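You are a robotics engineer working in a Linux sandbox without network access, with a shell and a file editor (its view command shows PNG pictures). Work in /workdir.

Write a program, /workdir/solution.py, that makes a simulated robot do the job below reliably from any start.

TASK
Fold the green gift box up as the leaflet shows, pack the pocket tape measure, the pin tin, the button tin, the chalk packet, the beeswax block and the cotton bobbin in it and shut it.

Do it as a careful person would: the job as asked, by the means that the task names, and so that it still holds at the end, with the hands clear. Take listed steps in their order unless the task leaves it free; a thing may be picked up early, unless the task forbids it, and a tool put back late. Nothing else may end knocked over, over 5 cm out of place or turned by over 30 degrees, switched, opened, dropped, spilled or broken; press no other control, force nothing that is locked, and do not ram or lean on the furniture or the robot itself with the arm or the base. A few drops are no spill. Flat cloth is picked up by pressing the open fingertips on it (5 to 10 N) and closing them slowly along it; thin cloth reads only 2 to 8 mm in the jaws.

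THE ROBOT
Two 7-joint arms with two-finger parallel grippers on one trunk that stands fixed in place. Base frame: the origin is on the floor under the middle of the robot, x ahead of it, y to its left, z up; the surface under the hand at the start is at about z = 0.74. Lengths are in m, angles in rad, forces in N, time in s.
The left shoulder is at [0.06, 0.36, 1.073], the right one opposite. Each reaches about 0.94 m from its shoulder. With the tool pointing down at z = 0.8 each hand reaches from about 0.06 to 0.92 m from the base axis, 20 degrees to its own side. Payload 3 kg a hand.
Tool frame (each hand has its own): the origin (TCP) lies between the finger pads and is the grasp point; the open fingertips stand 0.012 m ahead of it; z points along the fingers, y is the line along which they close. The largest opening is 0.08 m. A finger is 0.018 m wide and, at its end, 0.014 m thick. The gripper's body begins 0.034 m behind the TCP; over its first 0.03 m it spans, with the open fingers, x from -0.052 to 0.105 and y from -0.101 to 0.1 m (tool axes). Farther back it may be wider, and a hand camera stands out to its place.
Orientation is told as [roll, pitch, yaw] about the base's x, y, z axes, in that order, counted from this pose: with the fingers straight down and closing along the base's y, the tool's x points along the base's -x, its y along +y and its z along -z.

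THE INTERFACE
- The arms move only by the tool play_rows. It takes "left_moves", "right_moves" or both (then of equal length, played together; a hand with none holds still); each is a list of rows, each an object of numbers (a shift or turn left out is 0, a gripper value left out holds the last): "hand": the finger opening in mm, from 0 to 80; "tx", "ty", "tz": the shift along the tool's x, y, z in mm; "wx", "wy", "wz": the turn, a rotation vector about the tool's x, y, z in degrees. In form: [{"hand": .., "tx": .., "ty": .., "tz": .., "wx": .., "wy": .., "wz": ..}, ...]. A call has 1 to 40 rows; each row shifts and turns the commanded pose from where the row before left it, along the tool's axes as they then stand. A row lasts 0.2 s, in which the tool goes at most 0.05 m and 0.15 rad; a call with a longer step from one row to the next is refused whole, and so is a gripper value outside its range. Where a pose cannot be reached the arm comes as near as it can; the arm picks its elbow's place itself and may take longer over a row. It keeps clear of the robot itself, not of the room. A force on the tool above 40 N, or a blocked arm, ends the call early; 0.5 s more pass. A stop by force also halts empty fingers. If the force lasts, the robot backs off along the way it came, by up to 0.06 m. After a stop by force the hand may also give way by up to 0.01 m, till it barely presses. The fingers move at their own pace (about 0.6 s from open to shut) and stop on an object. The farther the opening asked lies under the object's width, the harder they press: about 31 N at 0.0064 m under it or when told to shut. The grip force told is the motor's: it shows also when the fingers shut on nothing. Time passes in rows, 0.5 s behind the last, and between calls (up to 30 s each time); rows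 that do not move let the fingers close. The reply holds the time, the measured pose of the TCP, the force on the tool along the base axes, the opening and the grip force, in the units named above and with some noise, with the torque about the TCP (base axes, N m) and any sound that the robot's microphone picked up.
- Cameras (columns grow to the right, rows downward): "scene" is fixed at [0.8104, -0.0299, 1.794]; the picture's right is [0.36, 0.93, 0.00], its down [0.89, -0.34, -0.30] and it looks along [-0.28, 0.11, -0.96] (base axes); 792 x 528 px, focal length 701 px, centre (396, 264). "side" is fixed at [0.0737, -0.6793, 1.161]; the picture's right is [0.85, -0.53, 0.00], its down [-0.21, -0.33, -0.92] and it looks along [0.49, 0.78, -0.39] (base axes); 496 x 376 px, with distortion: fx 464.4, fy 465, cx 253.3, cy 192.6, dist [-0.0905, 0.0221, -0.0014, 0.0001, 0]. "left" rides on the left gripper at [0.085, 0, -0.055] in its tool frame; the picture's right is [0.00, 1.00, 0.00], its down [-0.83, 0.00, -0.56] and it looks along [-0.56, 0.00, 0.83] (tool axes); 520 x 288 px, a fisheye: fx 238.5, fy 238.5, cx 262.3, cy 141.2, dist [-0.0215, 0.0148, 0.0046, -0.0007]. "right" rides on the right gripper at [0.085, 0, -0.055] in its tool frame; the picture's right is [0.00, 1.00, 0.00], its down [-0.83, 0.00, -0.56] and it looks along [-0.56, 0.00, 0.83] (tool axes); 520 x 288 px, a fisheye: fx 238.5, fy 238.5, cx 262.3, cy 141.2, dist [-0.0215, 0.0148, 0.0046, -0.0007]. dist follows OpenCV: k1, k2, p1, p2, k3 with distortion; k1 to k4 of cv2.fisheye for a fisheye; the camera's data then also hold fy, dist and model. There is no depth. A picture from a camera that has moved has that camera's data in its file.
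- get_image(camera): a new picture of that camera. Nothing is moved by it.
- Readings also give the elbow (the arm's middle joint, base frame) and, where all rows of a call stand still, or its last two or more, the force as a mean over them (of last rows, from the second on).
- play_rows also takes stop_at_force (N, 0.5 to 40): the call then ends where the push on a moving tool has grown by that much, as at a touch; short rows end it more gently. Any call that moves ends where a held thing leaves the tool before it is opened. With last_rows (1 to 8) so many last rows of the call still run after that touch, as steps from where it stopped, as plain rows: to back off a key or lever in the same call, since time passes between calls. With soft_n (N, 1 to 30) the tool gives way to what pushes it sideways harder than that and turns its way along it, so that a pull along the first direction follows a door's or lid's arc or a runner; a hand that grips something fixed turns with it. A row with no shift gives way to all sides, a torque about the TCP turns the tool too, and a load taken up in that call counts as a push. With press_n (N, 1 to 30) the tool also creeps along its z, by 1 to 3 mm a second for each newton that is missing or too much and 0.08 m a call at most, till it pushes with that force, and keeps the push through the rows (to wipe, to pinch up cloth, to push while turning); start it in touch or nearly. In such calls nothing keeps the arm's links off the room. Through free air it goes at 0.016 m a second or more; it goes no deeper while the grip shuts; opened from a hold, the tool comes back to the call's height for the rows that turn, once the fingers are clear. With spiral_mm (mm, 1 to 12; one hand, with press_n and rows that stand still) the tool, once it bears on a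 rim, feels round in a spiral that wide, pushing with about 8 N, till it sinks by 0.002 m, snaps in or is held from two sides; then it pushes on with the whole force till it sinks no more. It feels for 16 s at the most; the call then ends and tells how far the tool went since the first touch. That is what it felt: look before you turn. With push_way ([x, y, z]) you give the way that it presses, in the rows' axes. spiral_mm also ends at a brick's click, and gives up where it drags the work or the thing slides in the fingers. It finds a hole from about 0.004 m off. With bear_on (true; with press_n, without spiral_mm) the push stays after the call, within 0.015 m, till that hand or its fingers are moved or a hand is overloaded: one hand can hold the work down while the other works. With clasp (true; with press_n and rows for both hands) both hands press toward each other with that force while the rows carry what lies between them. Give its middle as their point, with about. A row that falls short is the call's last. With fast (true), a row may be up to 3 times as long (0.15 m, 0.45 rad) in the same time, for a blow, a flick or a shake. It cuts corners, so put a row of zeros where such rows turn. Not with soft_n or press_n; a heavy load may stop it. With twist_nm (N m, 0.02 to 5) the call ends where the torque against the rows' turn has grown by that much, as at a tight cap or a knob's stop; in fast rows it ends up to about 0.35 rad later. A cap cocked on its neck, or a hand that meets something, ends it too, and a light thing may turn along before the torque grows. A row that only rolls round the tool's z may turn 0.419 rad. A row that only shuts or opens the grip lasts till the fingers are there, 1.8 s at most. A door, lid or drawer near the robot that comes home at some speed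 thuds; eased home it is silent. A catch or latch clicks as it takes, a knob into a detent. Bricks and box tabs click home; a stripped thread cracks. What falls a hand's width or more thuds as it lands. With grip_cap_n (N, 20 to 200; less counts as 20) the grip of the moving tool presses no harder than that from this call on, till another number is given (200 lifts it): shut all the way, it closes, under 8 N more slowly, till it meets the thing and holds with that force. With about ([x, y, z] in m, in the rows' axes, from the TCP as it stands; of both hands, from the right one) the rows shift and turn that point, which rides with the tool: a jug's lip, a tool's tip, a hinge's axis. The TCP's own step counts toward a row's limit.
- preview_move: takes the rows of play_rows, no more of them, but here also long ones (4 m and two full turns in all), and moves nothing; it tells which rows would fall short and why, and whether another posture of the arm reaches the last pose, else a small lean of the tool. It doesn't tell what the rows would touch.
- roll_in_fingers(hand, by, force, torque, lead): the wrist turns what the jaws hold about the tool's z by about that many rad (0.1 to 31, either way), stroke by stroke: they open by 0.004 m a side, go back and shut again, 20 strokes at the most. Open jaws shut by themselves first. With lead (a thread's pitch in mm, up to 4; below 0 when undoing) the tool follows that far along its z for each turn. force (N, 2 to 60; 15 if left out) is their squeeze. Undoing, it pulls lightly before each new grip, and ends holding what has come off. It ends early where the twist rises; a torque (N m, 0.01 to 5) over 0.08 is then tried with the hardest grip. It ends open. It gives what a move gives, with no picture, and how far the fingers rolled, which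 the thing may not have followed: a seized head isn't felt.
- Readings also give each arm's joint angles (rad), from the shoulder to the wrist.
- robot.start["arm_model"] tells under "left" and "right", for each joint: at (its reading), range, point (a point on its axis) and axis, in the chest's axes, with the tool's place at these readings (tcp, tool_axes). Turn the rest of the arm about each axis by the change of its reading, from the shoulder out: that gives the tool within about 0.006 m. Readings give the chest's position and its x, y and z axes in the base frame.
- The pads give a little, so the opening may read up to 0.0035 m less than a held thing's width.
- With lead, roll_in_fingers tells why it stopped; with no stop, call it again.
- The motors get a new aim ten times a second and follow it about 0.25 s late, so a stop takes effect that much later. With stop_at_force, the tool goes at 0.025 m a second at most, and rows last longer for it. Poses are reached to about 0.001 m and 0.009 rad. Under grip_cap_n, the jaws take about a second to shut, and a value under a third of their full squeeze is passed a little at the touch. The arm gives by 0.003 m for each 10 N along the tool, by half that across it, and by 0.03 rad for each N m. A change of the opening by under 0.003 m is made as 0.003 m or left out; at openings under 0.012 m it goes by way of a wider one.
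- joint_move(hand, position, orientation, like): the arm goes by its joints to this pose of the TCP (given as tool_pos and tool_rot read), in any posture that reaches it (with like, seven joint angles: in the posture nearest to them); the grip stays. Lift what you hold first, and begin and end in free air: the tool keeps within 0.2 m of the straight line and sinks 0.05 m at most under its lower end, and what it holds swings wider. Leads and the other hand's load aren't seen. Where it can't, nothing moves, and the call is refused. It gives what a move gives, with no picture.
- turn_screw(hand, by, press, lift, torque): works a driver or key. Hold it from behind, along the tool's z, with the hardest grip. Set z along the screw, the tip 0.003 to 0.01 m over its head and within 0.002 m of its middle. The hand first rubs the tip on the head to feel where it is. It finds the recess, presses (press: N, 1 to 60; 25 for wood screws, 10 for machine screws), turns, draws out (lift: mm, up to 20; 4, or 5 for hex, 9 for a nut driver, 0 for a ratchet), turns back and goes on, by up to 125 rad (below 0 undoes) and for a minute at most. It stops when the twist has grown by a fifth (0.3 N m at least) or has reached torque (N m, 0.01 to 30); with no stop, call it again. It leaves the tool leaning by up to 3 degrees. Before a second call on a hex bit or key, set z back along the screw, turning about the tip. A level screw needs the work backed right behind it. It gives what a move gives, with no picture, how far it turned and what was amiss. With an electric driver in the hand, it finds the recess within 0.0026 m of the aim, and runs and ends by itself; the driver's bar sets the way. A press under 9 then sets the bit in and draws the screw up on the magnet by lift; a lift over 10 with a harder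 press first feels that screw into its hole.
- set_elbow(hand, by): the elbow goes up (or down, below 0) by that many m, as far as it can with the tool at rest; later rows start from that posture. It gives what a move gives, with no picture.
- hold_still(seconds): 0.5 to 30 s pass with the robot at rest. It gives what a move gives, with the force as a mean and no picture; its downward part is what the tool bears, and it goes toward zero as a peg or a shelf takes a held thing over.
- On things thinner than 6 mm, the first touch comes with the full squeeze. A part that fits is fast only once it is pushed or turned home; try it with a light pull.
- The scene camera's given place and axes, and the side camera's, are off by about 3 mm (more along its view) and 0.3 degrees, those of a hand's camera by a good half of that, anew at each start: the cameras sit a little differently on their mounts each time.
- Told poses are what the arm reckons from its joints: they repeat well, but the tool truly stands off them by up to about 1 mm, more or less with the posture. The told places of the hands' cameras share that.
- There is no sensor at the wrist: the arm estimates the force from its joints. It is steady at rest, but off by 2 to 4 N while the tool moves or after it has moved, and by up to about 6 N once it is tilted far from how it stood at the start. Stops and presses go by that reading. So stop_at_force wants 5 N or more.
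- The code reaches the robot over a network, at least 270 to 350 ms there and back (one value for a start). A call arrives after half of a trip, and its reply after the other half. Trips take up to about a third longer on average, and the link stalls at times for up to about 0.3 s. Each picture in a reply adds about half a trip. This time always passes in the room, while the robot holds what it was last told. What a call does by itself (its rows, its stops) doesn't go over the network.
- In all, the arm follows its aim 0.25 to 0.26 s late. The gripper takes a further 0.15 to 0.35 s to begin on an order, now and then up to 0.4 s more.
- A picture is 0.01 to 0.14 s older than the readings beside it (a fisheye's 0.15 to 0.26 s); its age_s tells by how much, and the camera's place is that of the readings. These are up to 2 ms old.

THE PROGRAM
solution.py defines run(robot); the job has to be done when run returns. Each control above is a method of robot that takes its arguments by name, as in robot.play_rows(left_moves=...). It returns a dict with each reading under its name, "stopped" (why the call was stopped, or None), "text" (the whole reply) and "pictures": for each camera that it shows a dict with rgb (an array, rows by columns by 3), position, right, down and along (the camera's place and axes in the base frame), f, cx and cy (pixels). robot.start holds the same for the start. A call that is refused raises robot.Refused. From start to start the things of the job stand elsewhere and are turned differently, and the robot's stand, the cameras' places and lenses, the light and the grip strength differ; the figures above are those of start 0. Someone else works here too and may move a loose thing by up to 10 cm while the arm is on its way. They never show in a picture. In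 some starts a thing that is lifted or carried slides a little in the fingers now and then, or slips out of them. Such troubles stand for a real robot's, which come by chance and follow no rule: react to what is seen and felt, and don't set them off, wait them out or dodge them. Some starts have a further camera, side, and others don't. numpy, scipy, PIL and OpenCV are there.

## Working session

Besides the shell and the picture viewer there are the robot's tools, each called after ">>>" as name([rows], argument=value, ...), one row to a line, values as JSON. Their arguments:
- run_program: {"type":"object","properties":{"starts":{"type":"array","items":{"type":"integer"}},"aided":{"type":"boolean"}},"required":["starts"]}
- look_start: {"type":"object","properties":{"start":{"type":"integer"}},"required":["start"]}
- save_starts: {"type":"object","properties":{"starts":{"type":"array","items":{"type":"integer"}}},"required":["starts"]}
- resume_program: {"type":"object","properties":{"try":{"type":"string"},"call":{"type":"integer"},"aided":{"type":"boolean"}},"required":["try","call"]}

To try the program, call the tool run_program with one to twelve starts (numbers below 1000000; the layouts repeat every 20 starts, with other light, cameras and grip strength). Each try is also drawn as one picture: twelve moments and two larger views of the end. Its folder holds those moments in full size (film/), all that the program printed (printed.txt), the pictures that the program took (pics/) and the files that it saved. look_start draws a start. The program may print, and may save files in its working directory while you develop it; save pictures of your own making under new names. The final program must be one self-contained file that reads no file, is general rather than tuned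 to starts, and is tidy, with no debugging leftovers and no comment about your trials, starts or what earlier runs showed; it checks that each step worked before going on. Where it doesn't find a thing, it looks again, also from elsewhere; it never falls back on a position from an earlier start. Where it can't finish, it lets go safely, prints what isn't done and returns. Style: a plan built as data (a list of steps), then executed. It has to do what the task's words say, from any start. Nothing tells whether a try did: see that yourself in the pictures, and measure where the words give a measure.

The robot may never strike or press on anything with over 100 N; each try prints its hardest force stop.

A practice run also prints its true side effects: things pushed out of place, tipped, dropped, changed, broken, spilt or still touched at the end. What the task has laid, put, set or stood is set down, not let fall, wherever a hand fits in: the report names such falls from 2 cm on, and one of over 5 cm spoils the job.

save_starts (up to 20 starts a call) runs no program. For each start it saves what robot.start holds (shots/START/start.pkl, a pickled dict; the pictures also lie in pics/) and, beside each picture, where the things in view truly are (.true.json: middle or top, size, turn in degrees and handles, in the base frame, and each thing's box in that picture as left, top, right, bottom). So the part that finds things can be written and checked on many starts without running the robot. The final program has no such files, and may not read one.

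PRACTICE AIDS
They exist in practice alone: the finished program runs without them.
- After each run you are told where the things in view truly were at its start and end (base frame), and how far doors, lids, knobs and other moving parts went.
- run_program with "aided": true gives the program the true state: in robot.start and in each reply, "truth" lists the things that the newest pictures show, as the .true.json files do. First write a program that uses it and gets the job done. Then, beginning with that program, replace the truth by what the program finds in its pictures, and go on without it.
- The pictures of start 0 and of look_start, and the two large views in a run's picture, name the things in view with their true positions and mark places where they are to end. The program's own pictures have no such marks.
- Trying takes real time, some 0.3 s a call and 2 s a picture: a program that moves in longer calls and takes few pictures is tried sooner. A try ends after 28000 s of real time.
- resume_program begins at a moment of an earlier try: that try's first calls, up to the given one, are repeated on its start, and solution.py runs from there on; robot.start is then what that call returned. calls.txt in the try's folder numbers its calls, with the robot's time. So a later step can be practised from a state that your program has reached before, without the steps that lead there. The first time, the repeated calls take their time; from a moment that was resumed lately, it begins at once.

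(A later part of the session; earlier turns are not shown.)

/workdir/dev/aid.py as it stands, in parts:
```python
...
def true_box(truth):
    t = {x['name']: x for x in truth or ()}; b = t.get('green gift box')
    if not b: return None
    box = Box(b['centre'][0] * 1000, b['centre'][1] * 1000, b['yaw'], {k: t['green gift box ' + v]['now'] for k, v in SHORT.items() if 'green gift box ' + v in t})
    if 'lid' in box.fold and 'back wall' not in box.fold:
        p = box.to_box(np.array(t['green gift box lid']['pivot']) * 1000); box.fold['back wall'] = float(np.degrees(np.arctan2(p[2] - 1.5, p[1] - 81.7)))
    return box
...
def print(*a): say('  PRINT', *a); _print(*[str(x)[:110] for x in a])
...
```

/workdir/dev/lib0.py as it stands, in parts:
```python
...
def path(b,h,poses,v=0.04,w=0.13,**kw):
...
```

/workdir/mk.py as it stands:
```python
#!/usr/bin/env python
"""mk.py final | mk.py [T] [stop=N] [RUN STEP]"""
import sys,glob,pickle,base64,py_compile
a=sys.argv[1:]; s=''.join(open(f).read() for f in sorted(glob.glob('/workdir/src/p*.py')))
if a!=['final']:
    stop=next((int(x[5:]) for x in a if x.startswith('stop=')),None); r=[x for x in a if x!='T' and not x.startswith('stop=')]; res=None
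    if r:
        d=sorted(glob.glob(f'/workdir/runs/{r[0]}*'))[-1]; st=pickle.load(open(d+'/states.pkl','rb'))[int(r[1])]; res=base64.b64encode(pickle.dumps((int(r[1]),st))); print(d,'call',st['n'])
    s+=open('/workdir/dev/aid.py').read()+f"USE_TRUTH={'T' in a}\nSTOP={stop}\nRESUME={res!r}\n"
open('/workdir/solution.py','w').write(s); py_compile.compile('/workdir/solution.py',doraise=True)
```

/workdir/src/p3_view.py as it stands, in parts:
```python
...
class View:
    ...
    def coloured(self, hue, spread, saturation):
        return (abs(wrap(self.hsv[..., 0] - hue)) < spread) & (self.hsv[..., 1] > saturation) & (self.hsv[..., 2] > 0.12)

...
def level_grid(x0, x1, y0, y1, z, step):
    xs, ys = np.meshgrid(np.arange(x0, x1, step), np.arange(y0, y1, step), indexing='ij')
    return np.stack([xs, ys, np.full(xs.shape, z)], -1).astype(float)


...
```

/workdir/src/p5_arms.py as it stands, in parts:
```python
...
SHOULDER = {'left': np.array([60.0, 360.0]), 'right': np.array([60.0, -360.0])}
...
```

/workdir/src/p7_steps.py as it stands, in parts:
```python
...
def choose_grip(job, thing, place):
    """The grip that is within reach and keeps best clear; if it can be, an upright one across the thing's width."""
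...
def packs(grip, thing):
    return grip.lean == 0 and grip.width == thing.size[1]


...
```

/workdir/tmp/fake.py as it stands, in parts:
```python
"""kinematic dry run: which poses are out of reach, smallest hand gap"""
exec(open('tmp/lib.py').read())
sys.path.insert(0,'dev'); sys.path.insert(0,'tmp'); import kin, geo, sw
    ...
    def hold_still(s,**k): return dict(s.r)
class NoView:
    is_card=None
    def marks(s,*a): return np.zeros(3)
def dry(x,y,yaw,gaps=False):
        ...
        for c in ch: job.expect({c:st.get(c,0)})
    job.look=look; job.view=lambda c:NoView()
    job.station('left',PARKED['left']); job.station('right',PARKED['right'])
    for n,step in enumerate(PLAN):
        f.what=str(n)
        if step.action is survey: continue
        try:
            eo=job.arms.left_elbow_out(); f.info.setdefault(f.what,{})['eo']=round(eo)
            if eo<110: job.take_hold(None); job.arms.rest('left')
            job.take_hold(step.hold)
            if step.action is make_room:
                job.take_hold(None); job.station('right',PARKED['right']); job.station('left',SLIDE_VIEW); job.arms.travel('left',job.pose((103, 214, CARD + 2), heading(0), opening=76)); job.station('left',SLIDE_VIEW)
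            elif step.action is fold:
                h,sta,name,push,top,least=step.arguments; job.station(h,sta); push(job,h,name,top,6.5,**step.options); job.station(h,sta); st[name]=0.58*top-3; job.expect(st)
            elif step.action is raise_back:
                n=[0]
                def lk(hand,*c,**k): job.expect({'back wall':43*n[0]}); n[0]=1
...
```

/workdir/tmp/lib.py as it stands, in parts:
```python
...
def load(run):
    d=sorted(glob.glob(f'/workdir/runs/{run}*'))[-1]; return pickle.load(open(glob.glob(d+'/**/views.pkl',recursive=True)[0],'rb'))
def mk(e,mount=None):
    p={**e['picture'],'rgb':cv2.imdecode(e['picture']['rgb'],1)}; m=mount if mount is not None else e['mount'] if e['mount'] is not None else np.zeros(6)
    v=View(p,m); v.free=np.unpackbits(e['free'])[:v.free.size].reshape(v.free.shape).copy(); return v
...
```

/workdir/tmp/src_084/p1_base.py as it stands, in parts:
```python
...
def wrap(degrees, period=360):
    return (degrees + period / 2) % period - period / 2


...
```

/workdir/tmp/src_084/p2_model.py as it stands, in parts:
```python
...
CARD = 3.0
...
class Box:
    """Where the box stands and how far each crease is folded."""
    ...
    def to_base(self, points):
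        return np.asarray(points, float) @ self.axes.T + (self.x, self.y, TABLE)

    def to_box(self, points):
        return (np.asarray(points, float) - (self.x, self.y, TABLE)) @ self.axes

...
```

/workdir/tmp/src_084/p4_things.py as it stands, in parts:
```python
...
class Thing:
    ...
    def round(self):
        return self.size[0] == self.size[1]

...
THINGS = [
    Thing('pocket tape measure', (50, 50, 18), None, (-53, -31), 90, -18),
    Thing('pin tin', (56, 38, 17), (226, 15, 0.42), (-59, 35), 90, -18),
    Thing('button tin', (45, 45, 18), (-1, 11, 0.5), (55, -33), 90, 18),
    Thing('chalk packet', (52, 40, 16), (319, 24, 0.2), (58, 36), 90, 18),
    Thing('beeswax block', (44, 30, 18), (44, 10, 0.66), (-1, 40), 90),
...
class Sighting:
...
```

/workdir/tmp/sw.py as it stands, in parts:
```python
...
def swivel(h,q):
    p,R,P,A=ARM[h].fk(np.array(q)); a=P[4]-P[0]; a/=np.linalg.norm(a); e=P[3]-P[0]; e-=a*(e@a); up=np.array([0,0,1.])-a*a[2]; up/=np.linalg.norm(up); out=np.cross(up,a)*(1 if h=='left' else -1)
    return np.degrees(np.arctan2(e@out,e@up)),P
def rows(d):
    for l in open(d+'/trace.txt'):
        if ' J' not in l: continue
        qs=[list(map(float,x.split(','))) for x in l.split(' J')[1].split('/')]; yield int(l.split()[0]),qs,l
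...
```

```bash
cd /workdir && python tmp/sw.py 084 2>&1 | cut -c1-700
```

```text
200 0:-1..5/-2..12g219 1:-8..5/9..10g180 2:-4..3/8..45g39 3:-4..-4/29..33g35 4:-5..2/30..39g79 5:-5..-5/21..49g81 6:-5..-5/10..20g74 7:-5..-5/1..21g75 8:-5..-5/9..21g55 9:-7..2/13..13g63 10:-9..27/13..28g25 11:29..47/28..28g25 12:47..60/27..33g42 14:50..60/33..33g42 15:35..50/33..33g49 16:45..52/20..36g132
201 0:-2..9/-2..13g236 1:-2..9/6..12g190 2:-1..8/6..57g50 3:8..8/43..45g47 4:-1..7/43..51g76 5:5..5/43..59g98 6:5..6/31..43g86 7:6..6/21..45g74 8:5..6/30..45g59 9:1..5/34..34g64 10:-41..-0/34..56g32 11:-42..-14/55..56g22 12:-14..21/-167..57g36 13:-31..9/2..12g77 14:-3..30/-171..12g27 15:-1..18/12..12g43 16:-12..54/3..20g90 17:21..22/2..18g214 18:20..23/-1..8g173 19:20..20/3..8g286 20:20..20/0..8g246 21:20..20/2..8g239 22:20..20/-3..7g282 23:-6..37/5..28g57
202 0:0..8/-2..7g249 1:-9..8/4..6g186 2:-4..3/3..39g49 3:-4..-4/19..25g43 4:-5..2/23..32g74 5:-5..-5/31..48g82 6:-5..-5/21..30g80 7:-5..-5/10..28g80 8:-5..-5/15..28g56 9:-5..-2/18..18g69 10:-0..41/18..36g25 11:25..39/35..36g26 12:-23..48/34..40g27
203 0:0..5/-3..13g272 1:-6..5/6..11g182 2:-0..8/6..41g42 3:7..8/22..29g52 4:-0..7/28..37g74 5:5..5/34..49g93 6:5..5/23..34g87 7:5..5/13..35g78 8:5..5/21..35g59 9:1..4/26..26g72 10:-40..-0/26..47g31 11:-43..-10/47..47g18 12:-10..21/-137..48g41 14:-42..-33/44..44g-23 15:-56..-28/13..44g40
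205 0:-0..2/-2..10g212 1:-6..2/8..8g132 2:-0..1/6..23g47 3:1..1/11..14g41 4:-0..1/9..21g76 5:-0..-0/18..31g96 6:-0..-0/8..17g88 7:-0..-0/1..18g76 8:-0..0/8..18g66 9:-1..-0/12..12g77 10:-5..1/12..28g32 11:-12..-1/28..28g29 12:-9..10/11..28g43 13:-1..8/1..10g90 14:1..19/1..14g10 15:3..7/13..13g44 16:-3..38/3..19g91 17:-3..-3/2..18g181 18:-3..-3/-4..6g142 19:-3..-3/3..5g185 20:-3..-3/3..7g147 21:-5..17/-3..4g257
206 0:-2..12/-1..0g205 1:-3..12/0..1g202 2:-1..1/1..53g43 3:1..1/31..38g49 4:-2..1/34..41g79 5:-2..-2/40..55g84 6:-2..-2/27..39g81 7:-2..-2/32..53g80 8:-4..6/39..57g54 9:-8..9/44..57g64 10:-40..-0/56..67g34 11:-41..-15/66..67g23 12:-35..4/54..68g25 13:-58..-33/39..55g53 14:-36..-22/-130..53g-24 15:-45..-19/52..53g38 16:-30..8/40..52g64 17:-10..9/-51..51g195
207 0:0..10/-1..3g205 1:-14..10/2..4g184 2:-8..6/4..75g48 3:-8..-8/55..60g45 4:-9..2/55..61g75 5:-9..-8/48..68g88 6:-9..-9/35..47g86 7:-9..-9/27..51g74 8:-9..-9/36..51g61 9:-8..-3/39..39g67 10:-2..15/39..65g32 11:-1..7/65..65g25 12:-100..7/54..66g37 14:-74..-34/52..59g-6
209 0:-1..7/-22..21g203 1:-3..7/12..20g191 2:-2..11/11..34g50 3:10..10/18..20g48 4:-2..10/17..28g71 5:8..8/26..40g95 6:8..8/15..26g86 7:8..8/6..26g75 8:8..8/13..26g69 9:-3..7/18..18g82 10:-9..28/18..32g34 11:28..46/32..32g23 12:46..59/-146..35g45 14:48..59/34..34g45 15:33..47/34..34g52 16:42..49/22..37g133
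210 0:-0..2/-2..11g162 1:-17..11/4..11g64 2:-21..11/4..25g57 3:-21..-21/12..19g19 4:-20..8/7..21g51 5:-20..-20/20..32g74 6:-20..-20/10..20g76 7:-20..-20/-4..7g62 8:-20..8/-1..12g54
213 0:-1..3/1..18g255 1:-6..3/10..20g163 2:-0..13/-168..24g68
216 0:-4..8/-2..12g226 1:-3..8/6..10g194 2:-2..0/5..55g46 3:-1..-1/38..41g45 4:-2..0/39..45g75 5:-2..-2/43..57g77 6:-2..-2/31..43g75 7:-2..-2/10..29g82 8:-2..-2/16..29g55 9:-2..1/19..21g61 10:-0..27/19..35g18 11:6..11/30..42g15
217 0:-4..3/-19..10g181 2:-3..3/18..35g57 3:-3..-3/22..27g33 4:-4..1/19..30g77 5:-4..-4/29..40g77 6:-4..-4/16..27g76 7:-4..-4/7..24g79 8:-4..-4/11..24g61 9:-5..2/16..17g67 10:-8..8/16..20g33 11:-28..17/17..17g19 12:12..36/-155..33g47 14:28..44/-152..29g27 15:18..23/33..33g49 16:12..54/7..18g99 17:22..22/9..17g186 18:22..22/11..14g148 19:22..22/4..10g190 20:22..22/2..12g161 21:22..37/-165..46g241
```

```bash
cd /workdir && sed -i 's/if eo<110:/if eo<THR:/; s/^class NoView:/THR=110\nclass NoView:/' tmp/fake.py && cat > tmp/f2.py <<'E'
exec(open('tmp/fake.py').read().split("if __name__")[0])
THR=-999
for a in ((508,192,5),(494,197,-3),(541,162,-8),(529,164,3)): print(a,*dry(*a),sep='\n')
E
python tmp/f2.py
```

```text
(508, 192, 5)
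{'10 l': 10}
:eoNone l-0..1 r-2..4 | 1:eo0 l-3..2 r4..4 | 2:eo4 l-0..2 r4..18 g19 | 3:eo12 r3..14 g45 | 4:eo12 l-1..2 r6..18 | 5:eo-8 r13..27 | 6:eo-8 r3..13 | 7:eo-8 r-7..15 | 8:eo-8 r4..15 g36 | 9:eo-8 l-4..2 r4..6 | 10:eo7 l-8..12(q4 0.01) r7..25 g32 | 11:eo57 l-36..21 g24 | 12:eo113 l9..38(q4 0.07) r14..25 g45 | 13:eo103 l-26..22 r6..21 | 14:eo119 l23..42 r8..25 g45 | 15:eo126 l-5..23 g44 | 16:eo-30 l-18..56 r13..27 | 17:eo113 r5..27 | 18:eo113 r5..21 | 19:eo113 r5..22 | 20:eo113 r6..26 | 21:eo113 r7..27 | 22:eo113 r8..24 | 23:eo113 l-15..36 r21..40 g59
(494, 197, -3)
{'10 l': 112, '11 l': 269, '12 l': 143}
:eoNone l-2..1 r-3..3 | 1:eo-10 l-2..1 r3..3 | 2:eo1 l-0..3 r3..17 g32 | 3:eo17 r4..11 g42 | 4:eo17 l-1..2 r4..16 | 5:eo-1 r12..24 | 6:eo-1 r2..12 | 7:eo-1 r-4..13 | 8:eo-1 r4..14 g36 | 9:eo-1 l-3..1 r4..5 | 10:eo4 l-9..23(q5 0.02) r5..23 g21 | 11:eo64 l-7..33(q6 0.10) g24 | 12:eo-2 l-18..17 r12..23 g6 | 13:eo-10 l-17..9 r4..19 g50 | 14:eo47 l-29..9 r6..23 g-27 | 15:eo-17 l-35..-3 g35 | 16:eo-20 l-19..14 r11..24 | 17:eo27 r4..24 | 18:eo27 r5..21 | 19:eo27 r6..21 | 20:eo27 r6..24 | 21:eo27 r7..25 | 22:eo27 r8..22 | 23:eo27 l-19..10 r18..36 g59
(541, 162, -8)
{'10 l': 219, '11 l': 378, '12 l': 5}
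:eoNone l-2..1 r-2..3 | 1:eo-8 l-2..1 r3..3 | 2:eo1 l0..8 r3..15 g49 | 3:eo51 r4..11 g47 | 4:eo51 l0..8 r4..15 g59 | 5:eo37 r10..22 | 6:eo37 r0..11 | 7:eo37 r-6..12 | 8:eo37 r2..12 g36 | 9:eo37 l-1..5 r3..4 | 10:eo1 l-8..24(q6 0.02) r5..23 g23 | 11:eo-110 l-9..29 g20 | 12:eo-130 l-28..11 r11..22 g-1 | 13:eo-108 l-42..-11 r4..17 g31 | 14:eo-58 l-33..-11 r5..21 g-27 | 15:eo-87 l-44..-17 g33 | 16:eo-85 l-24..-3 r10..24 g59 | 17:eo-20 r4..23 | 18:eo-20 r5..18 | 19:eo-20 r6..18 | 20:eo-20 r6..21 | 21:eo-20 r7..21 | 22:eo-20 r7..18 | 23:eo-20 l-23..-1 r15..33 g59
(529, 164, 3)
{'10 l': 82}
:eoNone l-1..1 r-2..3 | 1:eo-5 l-3..1 r3..3 | 2:eo0 l-0..6 r3..17 g29 | 3:eo32 r2..14 g48 | 4:eo32 l-0..6 r6..17 g59 | 5:eo13 r12..26 | 6:eo13 r3..13 | 7:eo13 r-7..14 | 8:eo13 r3..15 g34 | 9:eo13 l-3..2 r4..5 | 10:eo0 l-25..6(q4 0.00) r6..25 | 11:eo9 l-29..2 g32 | 12:eo14 l-10..27(q4 0.08) r13..25 g45 | 13:eo3 l-29..14 r6..21 | 14:eo65 l13..37 r7..24 g42 | 15:eo72 l-0..20 g44 | 16:eo-1 l-15..57 r12..27 | 17:eo102 r5..26 | 18:eo102 r6..21 | 19:eo102 r6..21 | 20:eo102 r7..24 | 21:eo102 r8..25 | 22:eo102 r9..22 | 23:eo102 l-4..38 r19..38 g59
```

```bash
cd /workdir && cat > tmp/ikid.py <<'E'
import sys,glob,numpy as np
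sys.path.insert(0,'tmp'); sys.path.insert(0,'dev'); import sw
from scipy.spatial.transform import Rotation as Rot
D=[]
for d in sorted(glob.glob('runs/084*')):
    R=list(sw.rows(d))
    for (n0,a,_),(n1,b,_) in zip(R,R[1:]):
        for i,h in enumerate(('left','right')):
            q0,q1=np.array(a[i]),np.array(b[i]); dq=q1-q0
            if 0.12<np.linalg.norm(dq)<0.7:
                q=(q0+q1)/2; A_=sw.ARM[h]
                if min((q-A_.rng[:,0]).min(),(A_.rng[:,1]-q).min())<0.25: continue
                p,Rm,P,A=A_.fk(q); J=np.vstack([np.cross(A,p-P).T,A.T]); n=np.linalg.svd(J)[2][-1]
                e0,e1=A_.fk(q0)[2][3],A_.fk(q1)[2][3]; en=A_.fk(q+1e-4*n)[2][3]-P[3]; en/=np.linalg.norm(en)
                D.append((n*dq,(e1-e0)@en,np.linalg.norm(dq),sw.swivel(h,q1)[0]-sw.swivel(h,q0)[0],np.linalg.norm(e1-e0)))
M=np.array([x[0]/x[2] for x in D]); print(len(M))
print('minnorm resid',np.median(abs(M.sum(1))), 'elbow-null share',np.median([abs(x[1])/max(x[4],1e-3) for x in D]),'swivel',np.median([abs(x[3]) for x in D]))
from scipy.optimize import least_squares
r=least_squares(lambda w:np.r_[M@np.exp(w)/np.sqrt((np.exp(2*w)).mean()),0.001*w],np.zeros(7),loss='soft_l1',f_scale=0.02); w=np.exp(r.x); w/=np.sqrt((w**2).mean()); print(w.round(2),np.median(abs(M@w)))
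E
python tmp/ikid.py
```

```text
763
minnorm resid 0.03323015656397929 elbow-null share 0.4295522630308132 swivel 1.645314841812608
[0.21 0.   0.19 2.62 0.13 0.   0.21] 0.01651489733731372
```

```bash
cd /workdir && cat > tmp/pk.py <<'E'
exec(open('tmp/lib.py').read())
ims=[]
for run in ('084_start201','084_start205','084_start217','084_start206'):
    L=load(run); st=pickle.load(open(f'runs/{run}/states.pkl','rb')); n0=st[17]['n']
    for e in L:
        if e['n']>n0 and e['cam']=='right' and e['changed'] is not None and e['truth']:
            v=mk(e); box=true_box(e['truth'])
            if not box: continue
            box=replace(box,fold={**e['prior'][3],**box.fold})
            job=type('J',(),dict(station=lambda *a:None,look=lambda *a:v,box=box))()
            o=[]
            for th in THINGS:
                mask = v.coloured(*th.colour) if th.colour else (v.hsv[..., 1] < 0.25) & (v.hsv[..., 2] > 0.45)
                mask = cv2.morphologyEx(np.uint8(mask), cv2.MORPH_OPEN, np.ones((5, 5)))
                inside = box.to_base(level_grid(-86, 86, -72, 76, CARD + th.size[2], 2))
                a=4 * v.marks(mask, inside).sum()/((th.size[0] - 2 * th.rim) * (th.size[1] - 2 * th.rim))
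                t=next((x for x in e['truth'] if x['name']==th.name),None); p=t and box.to_box(np.array(t['centre'])*1000)
                o.append(f"{a:.2f}{'*' if t and abs(p[0])<92 and abs(p[1])<82 else ' '}")
            print(run[-3:],e['n'],box.to_box(v.eye).round(),*o)
E
python tmp/pk.py
cat > tmp/cg.py <<'E'
exec(open('tmp/lib.py').read())
for s in range(20):
    T={}
    for f in glob.glob(f'shots/{s}/**/*.true.json',recursive=True):
        j=json.load(open(f)); j=j if isinstance(j,list) else j.get('things',j)
        for x in j: T[x['name']]=x
    job=type('J',(),{})(); b=T['green gift box']; job.box=Box(500,np.clip(b['centre'][1]*1000,110,200),0); job.leaflet=np.zeros((0,2))
    job.places={t.name:Sighting(np.array(T[t.name]['centre'][:2])*1000,wrap(T[t.name]['yaw'],180),0) for t in THINGS if t.name in T}; o=[]
    for t in THINGS:
        if t.name not in job.places: o.append('?'); continue
        p=job.places.pop(t.name); g=choose_grip(job,t,p); o.append(f"r{np.linalg.norm(p.middle-SHOULDER['right']):.0f} y{g.yaw:.0f} s{g.spare}"+('' if packs(g,t) else f' LEAN{g.lean} w{g.width}'))
    print(s,' | '.join(o))
E
python tmp/cg.py
```

```text
201 322 [ -36. -116.  142.] 2.34* 0.00  0.00  0.00  0.00  0.00 
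201 331 [   0. -105.  222.] 0.75* 0.00  0.00  0.00  0.00  0.00 
201 339 [-42. -50. 142.] 0.69* 0.62* 0.00  0.00  0.00  0.00 
201 348 [   1. -105.  221.] 0.75* 1.12* 0.00  0.00  0.00  0.00 
201 354 [  -0. -106.  221.] 0.75* 1.14* 0.00  0.00  0.00  0.00 
201 362 [  37. -118.  142.] 0.79* 0.93* 2.16* 0.24  0.00  0.00 
201 371 [  -0. -105.  222.] 0.75* 1.11* 0.81* 0.00  0.00  0.00 
201 386 [ 38. -50. 141.] 0.72* 1.06* 0.73* 0.51* 0.00  0.00 
201 395 [  -4. -103.  221.] 0.75* 1.12* 0.84* 1.19* 0.00  0.00 
201 403 [ -3. -45. 142.] 0.69* 1.02* 0.77* 1.18* 0.38* 0.00 
201 410 [  -3. -104.  223.] 0.74* 1.14* 0.83* 1.18* 1.15* 0.00 
201 418 [-84. -23. 143.] 0.70* 0.97* 0.15* 1.01* 1.30* 1.90*
201 425 [  -1. -105.  223.] 0.76* 1.11* 0.82* 1.19* 1.17* 0.79*
201 428 [  -1. -164.  253.] 0.78* 1.25* 0.84* 1.24* 1.21* 0.82*
201 452 [  -5. -214.  253.] 0.54* 0.00* 0.00* 0.00* 0.00* 0.00*
205 256 [ -34. -123.  147.] 2.51* 0.00  0.00  0.00  0.00  0.00 
205 265 [   3. -110.  227.] 0.78* 0.00  0.00  0.00  0.00  0.00 
205 273 [-40. -55. 147.] 0.70* 1.04* 0.00  0.00  0.00  0.00 
205 282 [   1. -109.  227.] 0.76* 1.13* 0.00  0.00  0.00  0.00 
205 290 [  39. -122.  147.] 0.74* 0.90* 2.40* 0.09  0.00  0.00 
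205 299 [   3. -110.  227.] 0.78* 1.11* 0.84* 0.00  0.00  0.00 
205 307 [ 43. -53. 148.] 0.75* 1.11* 0.73* 0.55* 0.00  0.00 
205 316 [  -1. -108.  227.] 0.78* 1.13* 0.84* 1.20* 0.00  0.00 
205 330 [  -1. -107.  227.] 0.78* 1.12* 0.84* 1.20* 0.00  0.00 
205 342 [   1. -108.  226.] 0.78* 1.13* 0.83* 1.21* 0.00  0.00 
217 210 [ -39. -117.  143.] 2.38* 0.00  0.00  0.00  0.00  0.00 
217 219 [  -2. -103.  224.] 0.76* 0.00  0.00  0.00  0.00  0.00 
217 227 [-42. -48. 143.] 0.67* 0.68* 0.00  0.00  0.00  0.00 
217 236 [  -2. -103.  223.] 0.76* 1.13* 0.00  0.00  0.00  0.00 
217 244 [  35. -117.  143.] 0.74* 0.92* 2.66* 0.00  0.00  0.00 
217 253 [  -2. -103.  224.] 0.76* 1.16* 0.82* 0.00  0.00  0.00 
217 261 [ 38. -48. 143.] 0.70* 1.11* 0.69* 0.51* 0.00  0.00 
217 270 [  -3. -104.  224.] 0.74* 1.13* 0.82* 1.18* 0.00  0.00 
217 277 [  -2. -103.  224.] 0.74* 1.14* 0.82* 1.18* 0.00  0.00 
217 292 [  -2. -103.  224.] 0.74* 1.10* 0.82* 1.18* 0.00  0.00 
206 356 [ -37. -120.  148.] 2.49* 0.00  0.00  0.00  0.00  0.00 
206 365 [  -3. -107.  228.] 0.77* 0.00  0.00  0.00  0.00  0.00 
206 371 [  -2. -108.  228.] 0.76* 0.00  0.00  0.00  0.00  0.00 
206 389 [  -3. -108.  228.] 0.74* 0.00  0.00  0.00  0.00  0.00 
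0 r330 y85 s24 | r492 y124 s24 | r488 y88 s24 | r594 y-10 s24 | r615 y3 s24 | r540 y4 s24
1 r466 y90 s24 | r360 y5 s24 | r479 y90 s24 | r584 y64 s24 | r676 y72 s24 | r436 y-7 s24
2 r639 y93 s24 | r436 y-41 s24 | r545 y113 s24 | r486 y93 s24 | r696 y11 s24 | r439 y1 s24
3 r510 y87 s24 | r462 y106 s24 | r808 y72 s24 LEAN10 w45 | r691 y31 s24 | r612 y89 s24 | r577 y5 s24
4 r355 y97 s24 | r621 y-20 s24 | r447 y83 s24 | r553 y54 s24 | r393 y-69 s24 | r523 y5 s24
5 r581 y92 s24 | r472 y17 s24 | r768 y84 s24 | r792 y109 s24 | r762 y49 s24 | r595 y-7 s24
6 r550 y96 s24 | r317 y-22 s24 | r304 y87 s24 | r455 y55 s24 | r357 y55 s24 | r455 y7 s24
7 r459 y87 s24 | r626 y-4 s24 | r601 y84 s24 | r715 y95 s24 | r714 y100 s24 | r757 y-0 s24
8 r473 y84 s24 | r315 y35 s24 | r479 y87 s24 | r517 y-68 s24 | r566 y117 s24 | r327 y-7 s24
9 r675 y91 s24 | r506 y125 s24 | r581 y88 s24 | r405 y-7 s24 | r466 y-15 s24 | r768 y5 s24
10 r437 y92 s24 | r439 y86 s10 | r629 y85 s24 | r707 y9 s24 | r492 y86 s24 | r569 y7 s24
11 r527 y87 s24 | r500 y-31 s24 | r415 y83 s24 | r440 y87 s24 | r660 y93 s24 | r653 y2 s24
12 r413 y87 s24 | r511 y56 s24 | r693 y93 s24 | r294 y45 s24 | r527 y-23 s24 | r364 y-2 s24
13 r642 y96 s24 | r754 y25 s24 | r613 y90 s24 | r771 y125 s24 | r821 y16 s24 LEAN10 w30 | r662 y-2 s24
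14 r515 y88 s24 | r350 y61 s24 | r419 y97 s24 | r404 y79 s24 | r506 y115 s24 | r580 y7 s24
15 r607 y86 s24 | r500 y78 s24 | r472 y90 s24 | r376 y-13 s24 | r620 y91 s24 | r660 y3 s24
16 r445 y89 s24 | r416 y45 s24 | r369 y94 s24 | r604 y-53 s24 | r535 y74 s24 | r431 y-7 s24
17 r698 y91 s24 | r683 y97 s24 | r521 y94 s24 | r654 y34 s24 | r838 y21 s24 LEAN18 w44 | r732 y-3 s24
18 r516 y83 s24 | r528 y19 s24 | r593 y87 s24 | r565 y53 s24 | r595 y72 s24 | r669 y-6 s24
19 r692 y86 s24 | r492 y45 s24 | r439 y87 s24 | r459 y18 s24 | r586 y69 s24 | r639 y-7 s24
```

```bash
cd /workdir && rm -rf tmp/src_085 && cp -r src tmp/src_085 && ./mk.py && python -m pyflakes solution.py 2>&1 | head
```

```text
python3.13: No module named pyflakes
```

>>> run_program(starts=[222,223,224,226,227,228,230,231,233,236,237,238], aided=true)

```text
start 222: the program ran to its end; ended at 986 s after 413 calls; force stops 2, the hardest at 40 N; side effects: none; picture: runs/085_start222/film.png
truly, at the start (base frame, m): green gift box middle [0.576, 0.108, 0.741], turned 1.0 degrees; pocket tape measure middle [0.693, -0.276, 0.749], turned 45.0 degrees; green gift box inside top [0.576, 0.11, 0.743], turned 1.0 degrees; pin tin middle [0.445, -0.156, 0.748], turned 139.0 degrees; button tin middle [0.591, -0.237, 0.749], turned -126.0 degrees; chalk packet middle [0.522, -0.208, 0.748], turned -87.0 degrees; beeswax block middle [0.703, -0.094, 0.749], turned -169.0 degrees; cotton bobbin middle [0.497, -0.316, 0.749], turned -149.0 degrees; leaflet middle [0.844, 0.187, 0.873], turned -79.0 degrees; green gift box back wall middle [0.575, 0.215, 0.741], turned to -0.0 degrees (shut 90.0, open 0.0); green gift box right side middle [0.693, 0.109, 0.741], turned to 0.0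 degrees (shut 90.0, open 0.0); green gift box right back ear middle [0.692, 0.216, 0.741], turned to 0.0 degrees (shut 90.0, open 0.0); green gift box front wall middle [0.578, 0.001, 0.741], turned to -0.0 degrees (shut 90.0, open 0.0); green gift box left side middle [0.46, 0.107, 0.741], turned to 0.0 degrees (shut 90.0, open 0.0); green gift box right front ear middle [0.694, 0.002, 0.741], turned to -0.0 degrees (shut 90.0, open 0.0); green gift box left back ear middle [0.459, 0.213, 0.741], turned to 0.0 degrees (shut 90.0, open 0.0)
truly, at the end (base frame, m): green gift box middle [0.496, 0.1, 0.741], turned 4.0 degrees; pocket tape measure middle [0.445, 0.069, 0.752], turned 49.0 degrees; green gift box inside top [0.496, 0.102, 0.743], turned 4.0 degrees; pin tin middle [0.437, 0.138, 0.751], turned -86.0 degrees; button tin middle [0.551, 0.072, 0.752], turned -147.0 degrees; chalk packet middle [0.548, 0.144, 0.751], turned -86.0 degrees; beeswax block middle [0.49, 0.145, 0.752], turned -87.0 degrees; cotton bobbin middle [0.496, 0.081, 0.752], turned -149.0 degrees; green gift box wall top middle [0.502, 0.022, 0.792], turned to 87.2 degrees (shut 90.0, open 0.0); green gift box front wall middle [0.502, 0.019, 0.767], turned to 89.4 degrees (shut 90.0, open 0.0); green gift box inner wall middle [0.501, 0.026, 0.767], turned to 92.0 degrees (shut 90.0, open 0.0); green gift box lid flap middle [0.491, 0.18, 0.941], turned to 57.0 degrees (shut 90.0, open 0.0); green gift box left front ear middle [0.439, 0.018, 0.767], turned to 89.6 degrees (shut 90.0, open 0.0); green gift box right front ear middle [0.564, 0.026, 0.767], turned to 89.6 degrees (shut 90.0, open 0.0); green gift box left side middle [0.405, 0.094, 0.767], turned to 89.1 degrees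 (shut 90.0, open 0.0); green gift box left lid wing middle [0.404, 0.181, 0.857], turned to 90.7 degrees (shut 90.0, open 0.0)
truly, parts that move: green gift box back wall turns from 90 (shut) to 0 (open) degrees: -0 at the start, -0.3 to 90.5 on the way, 84.7 at the end; green gift box right side turns from 90 (shut) to 0 (open) degrees: 0 at the start, 0 to 139.2 on the way, 89.1 at the end; green gift box right back ear turns from 90 (shut) to 0 (open) degrees: 0 at the start, -6.8 to 143.6 on the way, 89.2 at the end; green gift box front wall turns from 90 (shut) to 0 (open) degrees: -0 at the start, -0 to 92.1 on the way, 89.4 at the end; green gift box left side turns from 90 (shut) to 0 (open) degrees: 0 at the start, 0 to 141.1 on the way, 89.1 at the end; green gift box right front ear turns from 90 (shut) to 0 (open) degrees: -0 at the start, -6.7 to 138.1 on the way, 89.6 at the end; green gift box left back ear turns from 90 (shut) to 0 (open) degrees: 0 at the start, -10.6 to 143.9 on the way, 89.2 at the end; green gift box lid turns from 90 (shut) to 0 (open) degrees: 0 at the start, 0 to 84.5 on the way, 46.2 at the end
crease the near wing: stopped in row 8 (left hand): the force on the tool passed its limit at 40 N (the readin
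crease the near wing: stopped in row 14 (left hand): the force on the tool passed its limit at 40 N (the readi
done

start 223: the program ran to its end; ended at 1091 s after 449 calls; force stops 3, the hardest at 40 N; side effects: none; picture: runs/085_start223/film.png
truly, at the start (base frame, m): green gift box middle [0.625, 0.158, 0.741], turned 13.0 degrees; pocket tape measure middle [0.491, -0.087, 0.749], turned -138.0 degrees; green gift box inside top [0.625, 0.16, 0.743], turned 13.0 degrees; pin tin middle [0.487, -0.184, 0.748], turned 106.0 degrees; button tin middle [0.834, -0.129, 0.749], turned -76.0 degrees; chalk packet middle [0.72, -0.155, 0.748], turned 31.0 degrees; beeswax block middle [0.637, -0.157, 0.749], turned 89.0 degrees; cotton bobbin middle [0.629, -0.264, 0.749], turned 112.0 degrees; green gift box left back ear middle [0.488, 0.236, 0.741], turned to 0.0 degrees (shut 90.0, open 0.0); green gift box left side middle [0.511, 0.133, 0.741], turned to 0.0 degrees (shut 90.0, open 0.0); green gift box back wall middle [0.602, 0.262, 0.741], turned to -0.0 degrees (shut 90.0, open 0.0); green gift box left lid wing middle [0.475, 0.341, 0.741], turned to 0.0 degrees (shut 90.0, open 0.0); green gift box lid middle [0.58, 0.361, 0.741], turned to 0.0 degrees (shut 90.0, open 0.0); green gift box left front ear middle [0.535, 0.028, 0.741], turned to -0.0 degrees (shut 90.0, open 0.0); green gift box front wall middle [0.648, 0.054, 0.741], turned to -0.0 degrees (shut 90.0, open 0.0); green gift box right back ear middle [0.716, 0.287, 0.741], turned to 0.0 degrees (shut 90.0, open 0.0)
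truly, at the end (base frame, m): green gift box middle [0.519, 0.166, 0.741], turned 0.0 degrees; pocket tape measure middle [0.467, 0.136, 0.752], turned -136.0 degrees; green gift box inside top [0.519, 0.168, 0.743], turned 0.0 degrees; pin tin middle [0.462, 0.203, 0.751], turned 90.0 degrees; button tin middle [0.572, 0.132, 0.752], turned -81.0 degrees; chalk packet middle [0.574, 0.206, 0.751], turned 90.0 degrees; beeswax block middle [0.517, 0.208, 0.752], turned 90.0 degrees; cotton bobbin middle [0.519, 0.144, 0.752], turned 106.0 degrees; green gift box wall top middle [0.518, 0.088, 0.792], turned to 87.3 degrees (shut 90.0, open 0.0); green gift box front wall middle [0.518, 0.084, 0.767], turned to 89.4 degrees (shut 90.0, open 0.0); green gift box inner wall middle [0.518, 0.092, 0.767], turned to 91.9 degrees (shut 90.0, open 0.0); green gift box lid flap middle [0.518, 0.096, 0.765], turned to 85.1 degrees (shut 90.0, open 0.0); green gift box right front ear middle [0.581, 0.087, 0.767], turned to 89.6 degrees (shut 90.0, open 0.0); green gift box left front ear middle [0.456, 0.088, 0.767], turned to 89.6 degrees (shut 90.0, open 0.0); green gift box lid middle [0.519, 0.173, 0.789], turned to 94.5 degrees (shut 90.0, open 0.0); green gift box right lid wing middle [0.606, 0.17, 0.769], turned to 91.0 degrees (shut 90.0, open 0.0)
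truly, parts that move: green gift box left back ear turns from 90 (shut) to 0 (open) degrees: 0 at the start, -8.4 to 143.9 on the way, 89.5 at the end; green gift box left side turns from 90 (shut) to 0 (open) degrees: 0 at the start, 0 to 140 on the way, 89.6 at the end; green gift box back wall turns from 90 (shut) to 0 (open) degrees: -0 at the start, -0.7 to 90.5 on the way, 87.6 at the end; green gift box left lid wing turns from 90 (shut) to 0 (open) degrees: 0 at the start, 0 to 154.7 on the way, 90.2 at the end; green gift box lid turns from 90 (shut) to 0 (open) degrees: 0 at the start, -0.1 to 94.5 on the way, 94.5 at the end; green gift box left front ear turns from 90 (shut) to 0 (open) degrees: -0 at the start, -8.1 to 141.1 on the way, 89.6 at the end; green gift box front wall turns from 90 (shut) to 0 (open) degrees: -0 at the start, -0 to 91.7 on the way, 89.4 at the end; green gift box right back ear turns from 90 (shut) to 0 (open) degrees: 0 at the start, -7.4 to 144.9 on the way, 89.6 at the end
crease the near wing: stopped in row 8 (left hand): the force on the tool passed its limit at 40 N (the readin
crease the near wing: stopped in row 11 (left hand): the force on the tool passed its limit at 40 N (the readi
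crease the near wing: stopped in row 8 (left hand): the force on the tool passed its limit at 40 N (the readin
done

start 224: the program ran to its end; ended at 894 s after 355 calls; force stops 1, the hardest at 40 N; side effects: none; picture: runs/085_start224/film.png
truly, at the start (base frame, m): green gift box middle [0.505, 0.113, 0.741], turned -20.0 degrees; pocket tape measure middle [0.377, -0.201, 0.749], turned -119.0 degrees; green gift box inside top [0.505, 0.114, 0.743], turned -20.0 degrees; pin tin middle [0.681, -0.375, 0.748], turned -20.0 degrees; button tin middle [0.495, -0.259, 0.749], turned -167.0 degrees; chalk packet middle [0.603, -0.255, 0.748], turned -126.0 degrees; beeswax block middle [0.451, -0.399, 0.749], turned 111.0 degrees; cotton bobbin middle [0.535, -0.14, 0.749], turned 131.0 degrees; green gift box left front ear middle [0.359, 0.052, 0.741], turned to -0.0 degrees (shut 90.0, open 0.0); green gift box front wall middle [0.468, 0.012, 0.741], turned to -0.0 degrees (shut 90.0, open 0.0); green gift box wall top middle [0.459, -0.014, 0.741], turned to -0.0 degrees (shut 90.0, open 0.0); green gift box inner wall middle [0.449, -0.041, 0.741], turned to -0.0 degrees (shut 90.0, open 0.0); green gift box left side middle [0.395, 0.153, 0.741], turned to 0.0 degrees (shut 90.0, open 0.0); green gift box right front ear middle [0.577, -0.028, 0.741], turned to -0.0 degrees (shut 90.0, open 0.0); green gift box right side middle [0.614, 0.073, 0.741], turned to 0.0 degrees (shut 90.0, open 0.0); green gift box left back ear middle [0.432, 0.252, 0.741], turned to 0.0 degrees (shut 90.0, open 0.0)
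truly, at the end (base frame, m): green gift box middle [0.507, 0.09, 0.741], turned -5.0 degrees; pocket tape measure middle [0.453, 0.06, 0.752], turned -116.0 degrees; green gift box inside top [0.507, 0.092, 0.743], turned -5.0 degrees; pin tin middle [0.455, 0.135, 0.751], turned 85.0 degrees; button tin middle [0.559, 0.053, 0.752], turned -163.0 degrees; chalk packet middle [0.569, 0.124, 0.751], turned -94.0 degrees; beeswax block middle [0.515, 0.134, 0.752], turned -95.0 degrees; cotton bobbin middle [0.508, 0.073, 0.752], turned 136.0 degrees; green gift box wall top middle [0.5, 0.012, 0.792], turned to 85.3 degrees (shut 90.0, open 0.0); green gift box front wall middle [0.5, 0.009, 0.767], turned to 89.5 degrees (shut 90.0, open 0.0); green gift box inner wall middle [0.501, 0.016, 0.767], turned to 94.3 degrees (shut 90.0, open 0.0); green gift box lid flap middle [0.501, 0.02, 0.765], turned to 84.7 degrees (shut 90.0, open 0.0); green gift box right front ear middle [0.563, 0.007, 0.767], turned to 89.6 degrees (shut 90.0, open 0.0); green gift box left front ear middle [0.438, 0.018, 0.767], turned to 89.6 degrees (shut 90.0, open 0.0); green gift box lid middle [0.508, 0.097, 0.789], turned to 94.5 degrees (shut 90.0, open 0.0); green gift box right lid wing middle [0.595, 0.087, 0.769], turned to 88.5 degrees (shut 90.0, open 0.0)
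truly, parts that move: green gift box left front ear turns from 90 (shut) to 0 (open) degrees: -0 at the start, -10.3 to 140 on the way, 89.6 at the end; green gift box front wall turns from 90 (shut) to 0 (open) degrees: -0 at the start, -0 to 92.2 on the way, 89.5 at the end; green gift box wall top turns from 90 (shut) to 0 (open) degrees: -0 at the start, -0 to 97.2 on the way, 85.3 at the end; green gift box inner wall turns from 90 (shut) to 0 (open) degrees: -0 at the start, -0 to 103.3 on the way, 94.3 at the end; green gift box left side turns from 90 (shut) to 0 (open) degrees: 0 at the start, 0 to 141.1 on the way, 89.6 at the end; green gift box right front ear turns from 90 (shut) to 0 (open) degrees: -0 at the start, -6.7 to 140.8 on the way, 89.6 at the end; green gift box right side turns from 90 (shut) to 0 (open) degrees: 0 at the start, 0 to 139.2 on the way, 89.6 at the end; green gift box left back ear turns from 90 (shut) to 0 (open) degrees: 0 at the start, -10.5 to 144.1 on the way, 89.5 at the end
shut the lid: stopped in row 7 (left hand): the force on the tool passed its limit at 40 N (the readings are f
done

start 226: the program ran to its end; ended at 706 s after 282 calls; force stops 4, the hardest at 85 N; side effects: none; picture: runs/085_start226/film.png
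truly, at the start (base frame, m): green gift box middle [0.466, 0.037, 0.741], turned 12.0 degrees; pocket tape measure middle [0.6, -0.256, 0.749], turned 162.0 degrees; green gift box inside top [0.466, 0.039, 0.743], turned 12.0 degrees; pin tin middle [0.304, -0.157, 0.748], turned -22.0 degrees; button tin middle [0.35, -0.27, 0.749], turned 56.0 degrees; chalk packet middle [0.502, -0.253, 0.748], turned 55.0 degrees; beeswax block middle [0.417, -0.348, 0.749], turned 55.0 degrees; cotton bobbin middle [0.514, -0.385, 0.749], turned 59.0 degrees; green gift box right side middle [0.581, 0.062, 0.741], turned to 0.0 degrees (shut 90.0, open 0.0); green gift box front wall middle [0.489, -0.067, 0.741], turned to -0.0 degrees (shut 90.0, open 0.0); green gift box back wall middle [0.444, 0.142, 0.741], turned to -0.0 degrees (shut 90.0, open 0.0); green gift box wall top middle [0.495, -0.095, 0.741], turned to -0.0 degrees (shut 90.0, open 0.0); green gift box left side middle [0.352, 0.013, 0.741], turned to 0.0 degrees (shut 90.0, open 0.0); green gift box right front ear middle [0.603, -0.043, 0.741], turned to -0.0 degrees (shut 90.0, open 0.0); green gift box right back ear middle [0.558, 0.166, 0.741], turned to 0.0 degrees (shut 90.0, open 0.0); green gift box inner wall middle [0.501, -0.122, 0.741], turned to -0.0 degrees (shut 90.0, open 0.0)
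truly, at the end (base frame, m): green gift box middle [0.482, 0.162, 0.742], turned 3.0 degrees; pocket tape measure middle [0.6, -0.256, 0.749], turned 162.0 degrees; green gift box inside top [0.482, 0.164, 0.743], turned 3.0 degrees; pin tin middle [0.304, -0.157, 0.748], turned -22.0 degrees; button tin middle [0.35, -0.27, 0.749], turned 56.0 degrees; chalk packet middle [0.502, -0.253, 0.748], turned 55.0 degrees; beeswax block middle [0.417, -0.348, 0.749], turned 55.0 degrees; cotton bobbin middle [0.514, -0.385, 0.749], turned 59.0 degrees; green gift box lid flap middle [0.467, 0.467, 0.742], turned to 0.2 degrees (shut 90.0, open 0.0); green gift box lid middle [0.472, 0.37, 0.741], turned to 0.0 degrees (shut 90.0, open 0.0); green gift box left lid wing middle [0.366, 0.368, 0.742], turned to 0.4 degrees (shut 90.0, open 0.0); green gift box right lid wing middle [0.578, 0.378, 0.742], turned to 0.9 degrees (shut 90.0, open 0.0); green gift box back wall middle [0.477, 0.269, 0.742], turned to -0.0 degrees (shut 90.0, open 0.0); green gift box left back ear middle [0.414, 0.24, 0.767], turned to 83.2 degrees (shut 90.0, open 0.0); green gift box right back ear middle [0.542, 0.246, 0.767], turned to 83.7 degrees (shut 90.0, open 0.0); green gift box wall top middle [0.486, 0.084, 0.792], turned to 88.9 degrees (shut 90.0, open 0.0)
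truly, parts that move: green gift box right side turns from 90 (shut) to 0 (open) degrees: 0 at the start, 0 to 139.9 on the way, 89.3 at the end; green gift box front wall turns from 90 (shut) to 0 (open) degrees: -0 at the start, -0 to 92 on the way, 89.4 at the end; green gift box back wall turns from 90 (shut) to 0 (open) degrees: -0 at the start, -1 to -0 on the way, -0 at the end; green gift box wall top turns from 90 (shut) to 0 (open) degrees: -0 at the start, -0 to 97 on the way, 88.9 at the end; green gift box left side turns from 90 (shut) to 0 (open) degrees: 0 at the start, 0 to 140.2 on the way, 89.1 at the end; green gift box right front ear turns from 90 (shut) to 0 (open) degrees: -0 at the start, -7.9 to 138.2 on the way, 89.6 at the end; green gift box right back ear turns from 90 (shut) to 0 (open) degrees: 0 at the start, -8.1 to 144.2 on the way, 83.7 at the end; green gift box inner wall turns from 90 (shut) to 0 (open) degrees: -0 at the start, -0 to 105.8 on the way, 90.3 at the end
turn the near back ear in: the left hand falls short of its pose
crease the near wing: stopped in row 3 (right hand): the force on the tool passed its limit at 63 N (the readi
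crease the near wing: stopped in row 3 (right hand): the force on the tool passed its limit at 85 N (the readi
crease the near wing: stopped in row 3 (right hand): the force on the tool passed its limit at 69 N (the readi
crease the near wing: stopped in row 3 (right hand): the force on the tool passed its limit at 84 N (the readi
Not done from 12 crease the near wing

start 227: the program ran to its end; ended at 615 s after 246 calls; force stops 1, the hardest at 74 N; side effects: none; picture: runs/085_start227/film.png
truly, at the start (base frame, m): green gift box middle [0.569, 0.038, 0.741], turned 1.0 degrees; pocket tape measure middle [0.498, -0.224, 0.749], turned -35.0 degrees; green gift box inside top [0.569, 0.04, 0.743], turned 1.0 degrees; pin tin middle [0.685, -0.32, 0.748], turned 176.0 degrees; button tin middle [0.643, -0.215, 0.749], turned -112.0 degrees; chalk packet middle [0.756, -0.197, 0.748], turned -85.0 degrees; beeswax block middle [0.773, -0.332, 0.749], turned 100.0 degrees; cotton bobbin middle [0.772, -0.104, 0.749], turned -104.0 degrees; leaflet middle [0.858, 0.201, 0.873], turned -78.0 degrees; green gift box right back ear middle [0.684, 0.145, 0.741], turned to 0.0 degrees (shut 90.0, open 0.0); green gift box back wall middle [0.567, 0.145, 0.741], turned to -0.0 degrees (shut 90.0, open 0.0); green gift box right side middle [0.685, 0.039, 0.741], turned to 0.0 degrees (shut 90.0, open 0.0); green gift box right lid wing middle [0.672, 0.251, 0.741], turned to 0.0 degrees (shut 90.0, open 0.0); green gift box lid middle [0.566, 0.246, 0.741], turned to 0.0 degrees (shut 90.0, open 0.0); green gift box left back ear middle [0.451, 0.143, 0.741], turned to 0.0 degrees (shut 90.0, open 0.0); green gift box right front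 ear middle [0.686, -0.068, 0.741], turned to -0.0 degrees (shut 90.0, open 0.0)
truly, at the end (base frame, m): green gift box middle [0.524, 0.134, 0.742], turned 4.0 degrees; pocket tape measure middle [0.498, -0.224, 0.749], turned -35.0 degrees; green gift box inside top [0.524, 0.136, 0.743], turned 4.0 degrees; pin tin middle [0.685, -0.32, 0.748], turned 176.0 degrees; button tin middle [0.643, -0.215, 0.749], turned -112.0 degrees; chalk packet middle [0.756, -0.197, 0.748], turned -85.0 degrees; beeswax block middle [0.773, -0.332, 0.749], turned 100.0 degrees; cotton bobbin middle [0.772, -0.104, 0.749], turned -104.0 degrees; green gift box lid flap middle [0.501, 0.438, 0.742], turned to 0.1 degrees (shut 90.0, open 0.0); green gift box lid middle [0.508, 0.342, 0.741], turned to 0.0 degrees (shut 90.0, open 0.0); green gift box left lid wing middle [0.402, 0.337, 0.742], turned to 0.4 degrees (shut 90.0, open 0.0); green gift box right lid wing middle [0.614, 0.353, 0.742], turned to 0.2 degrees (shut 90.0, open 0.0); green gift box wall top middle [0.53, 0.056, 0.792], turned to 83.7 degrees (shut 90.0, open 0.0); green gift box left front ear middle [0.467, 0.051, 0.767], turned to 89.6 degrees (shut 90.0, open 0.0); green gift box back wall middle [0.516, 0.24, 0.741], turned to -0.0 degrees (shut 90.0, open 0.0); green gift box left back ear middle [0.454, 0.21, 0.767], turned to 84.6 degrees (shut 90.0, open 0.0)
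truly, parts that move: green gift box right back ear turns from 90 (shut) to 0 (open) degrees: 0 at the start, -6.7 to 143.3 on the way, 82.9 at the end; green gift box back wall turns from 90 (shut) to 0 (open) degrees: -0 at the start, -0.1 to 0.1 on the way, -0 at the end; green gift box right side turns from 90 (shut) to 0 (open) degrees: 0 at the start, 0 to 139 on the way, 89.3 at the end; green gift box right lid wing turns from 90 (shut) to 0 (open) degrees: 0 at the start, 0 to 0.2 on the way, 0.2 at the end; green gift box lid turns from 90 (shut) to 0 (open) degrees: 0 at the start, 0 to 0.1 on the way, 0 at the end; green gift box left back ear turns from 90 (shut) to 0 (open) degrees: 0 at the start, -11.4 to 145.9 on the way, 84.6 at the end; green gift box right front ear turns from 90 (shut) to 0 (open) degrees: -0 at the start, -6.5 to 139.9 on the way, 89.6 at the end; green gift box left side turns from 90 (shut) to 0 (open) degrees: 0 at the start, 0 to 141.5 on the way, 89.1 at the end
crease the near wing: stopped in row 3 (right hand): the arm was blocked (forearm on the other arm); the comma
crease the near wing: stopped in row 2 (right hand): the arm was blocked (hand on something outside); the comm
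crease the near wing: stopped in row 3 (left hand): the arm was blocked (arm near the other arm); the commande
crease the near wing: stopped in row 2 (right hand): the force on the tool passed its limit at 74 N (the readi
Not done from 12 crease the near wing

start 228: the program ran to its end; ended at 691 s after 284 calls; force stops 7, the hardest at 40 N; side effects: none; picture: runs/085_start228/film.png
truly, at the start (base frame, m): green gift box middle [0.39, 0.113, 0.741], turned 7.0 degrees; pocket tape measure middle [0.475, -0.134, 0.749], turned 127.0 degrees; green gift box inside top [0.389, 0.115, 0.743], turned 7.0 degrees; pin tin middle [0.318, -0.18, 0.748], turned -145.0 degrees; button tin middle [0.539, -0.347, 0.749], turned 169.0 degrees; chalk packet middle [0.567, -0.261, 0.748], turned -68.0 degrees; beeswax block middle [0.568, -0.111, 0.749], turned -63.0 degrees; cotton bobbin middle [0.379, -0.286, 0.749], turned 94.0 degrees; green gift box front wall middle [0.403, 0.007, 0.741], turned to -0.0 degrees (shut 90.0, open 0.0); green gift box wall top middle [0.406, -0.021, 0.741], turned to -0.0 degrees (shut 90.0, open 0.0); green gift box inner wall middle [0.41, -0.048, 0.741], turned to -0.0 degrees (shut 90.0, open 0.0); green gift box right front ear middle [0.519, 0.021, 0.741], turned to -0.0 degrees (shut 90.0, open 0.0); green gift box right side middle [0.505, 0.128, 0.741], turned to 0.0 degrees (shut 90.0, open 0.0); green gift box left front ear middle [0.287, -0.008, 0.741], turned to -0.0 degrees (shut 90.0, open 0.0); green gift box left side middle [0.274, 0.099, 0.741], turned to 0.0 degrees (shut 90.0, open 0.0); green gift box back wall middle [0.376, 0.219, 0.741], turned to -0.0 degrees (shut 90.0,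 open 0.0)
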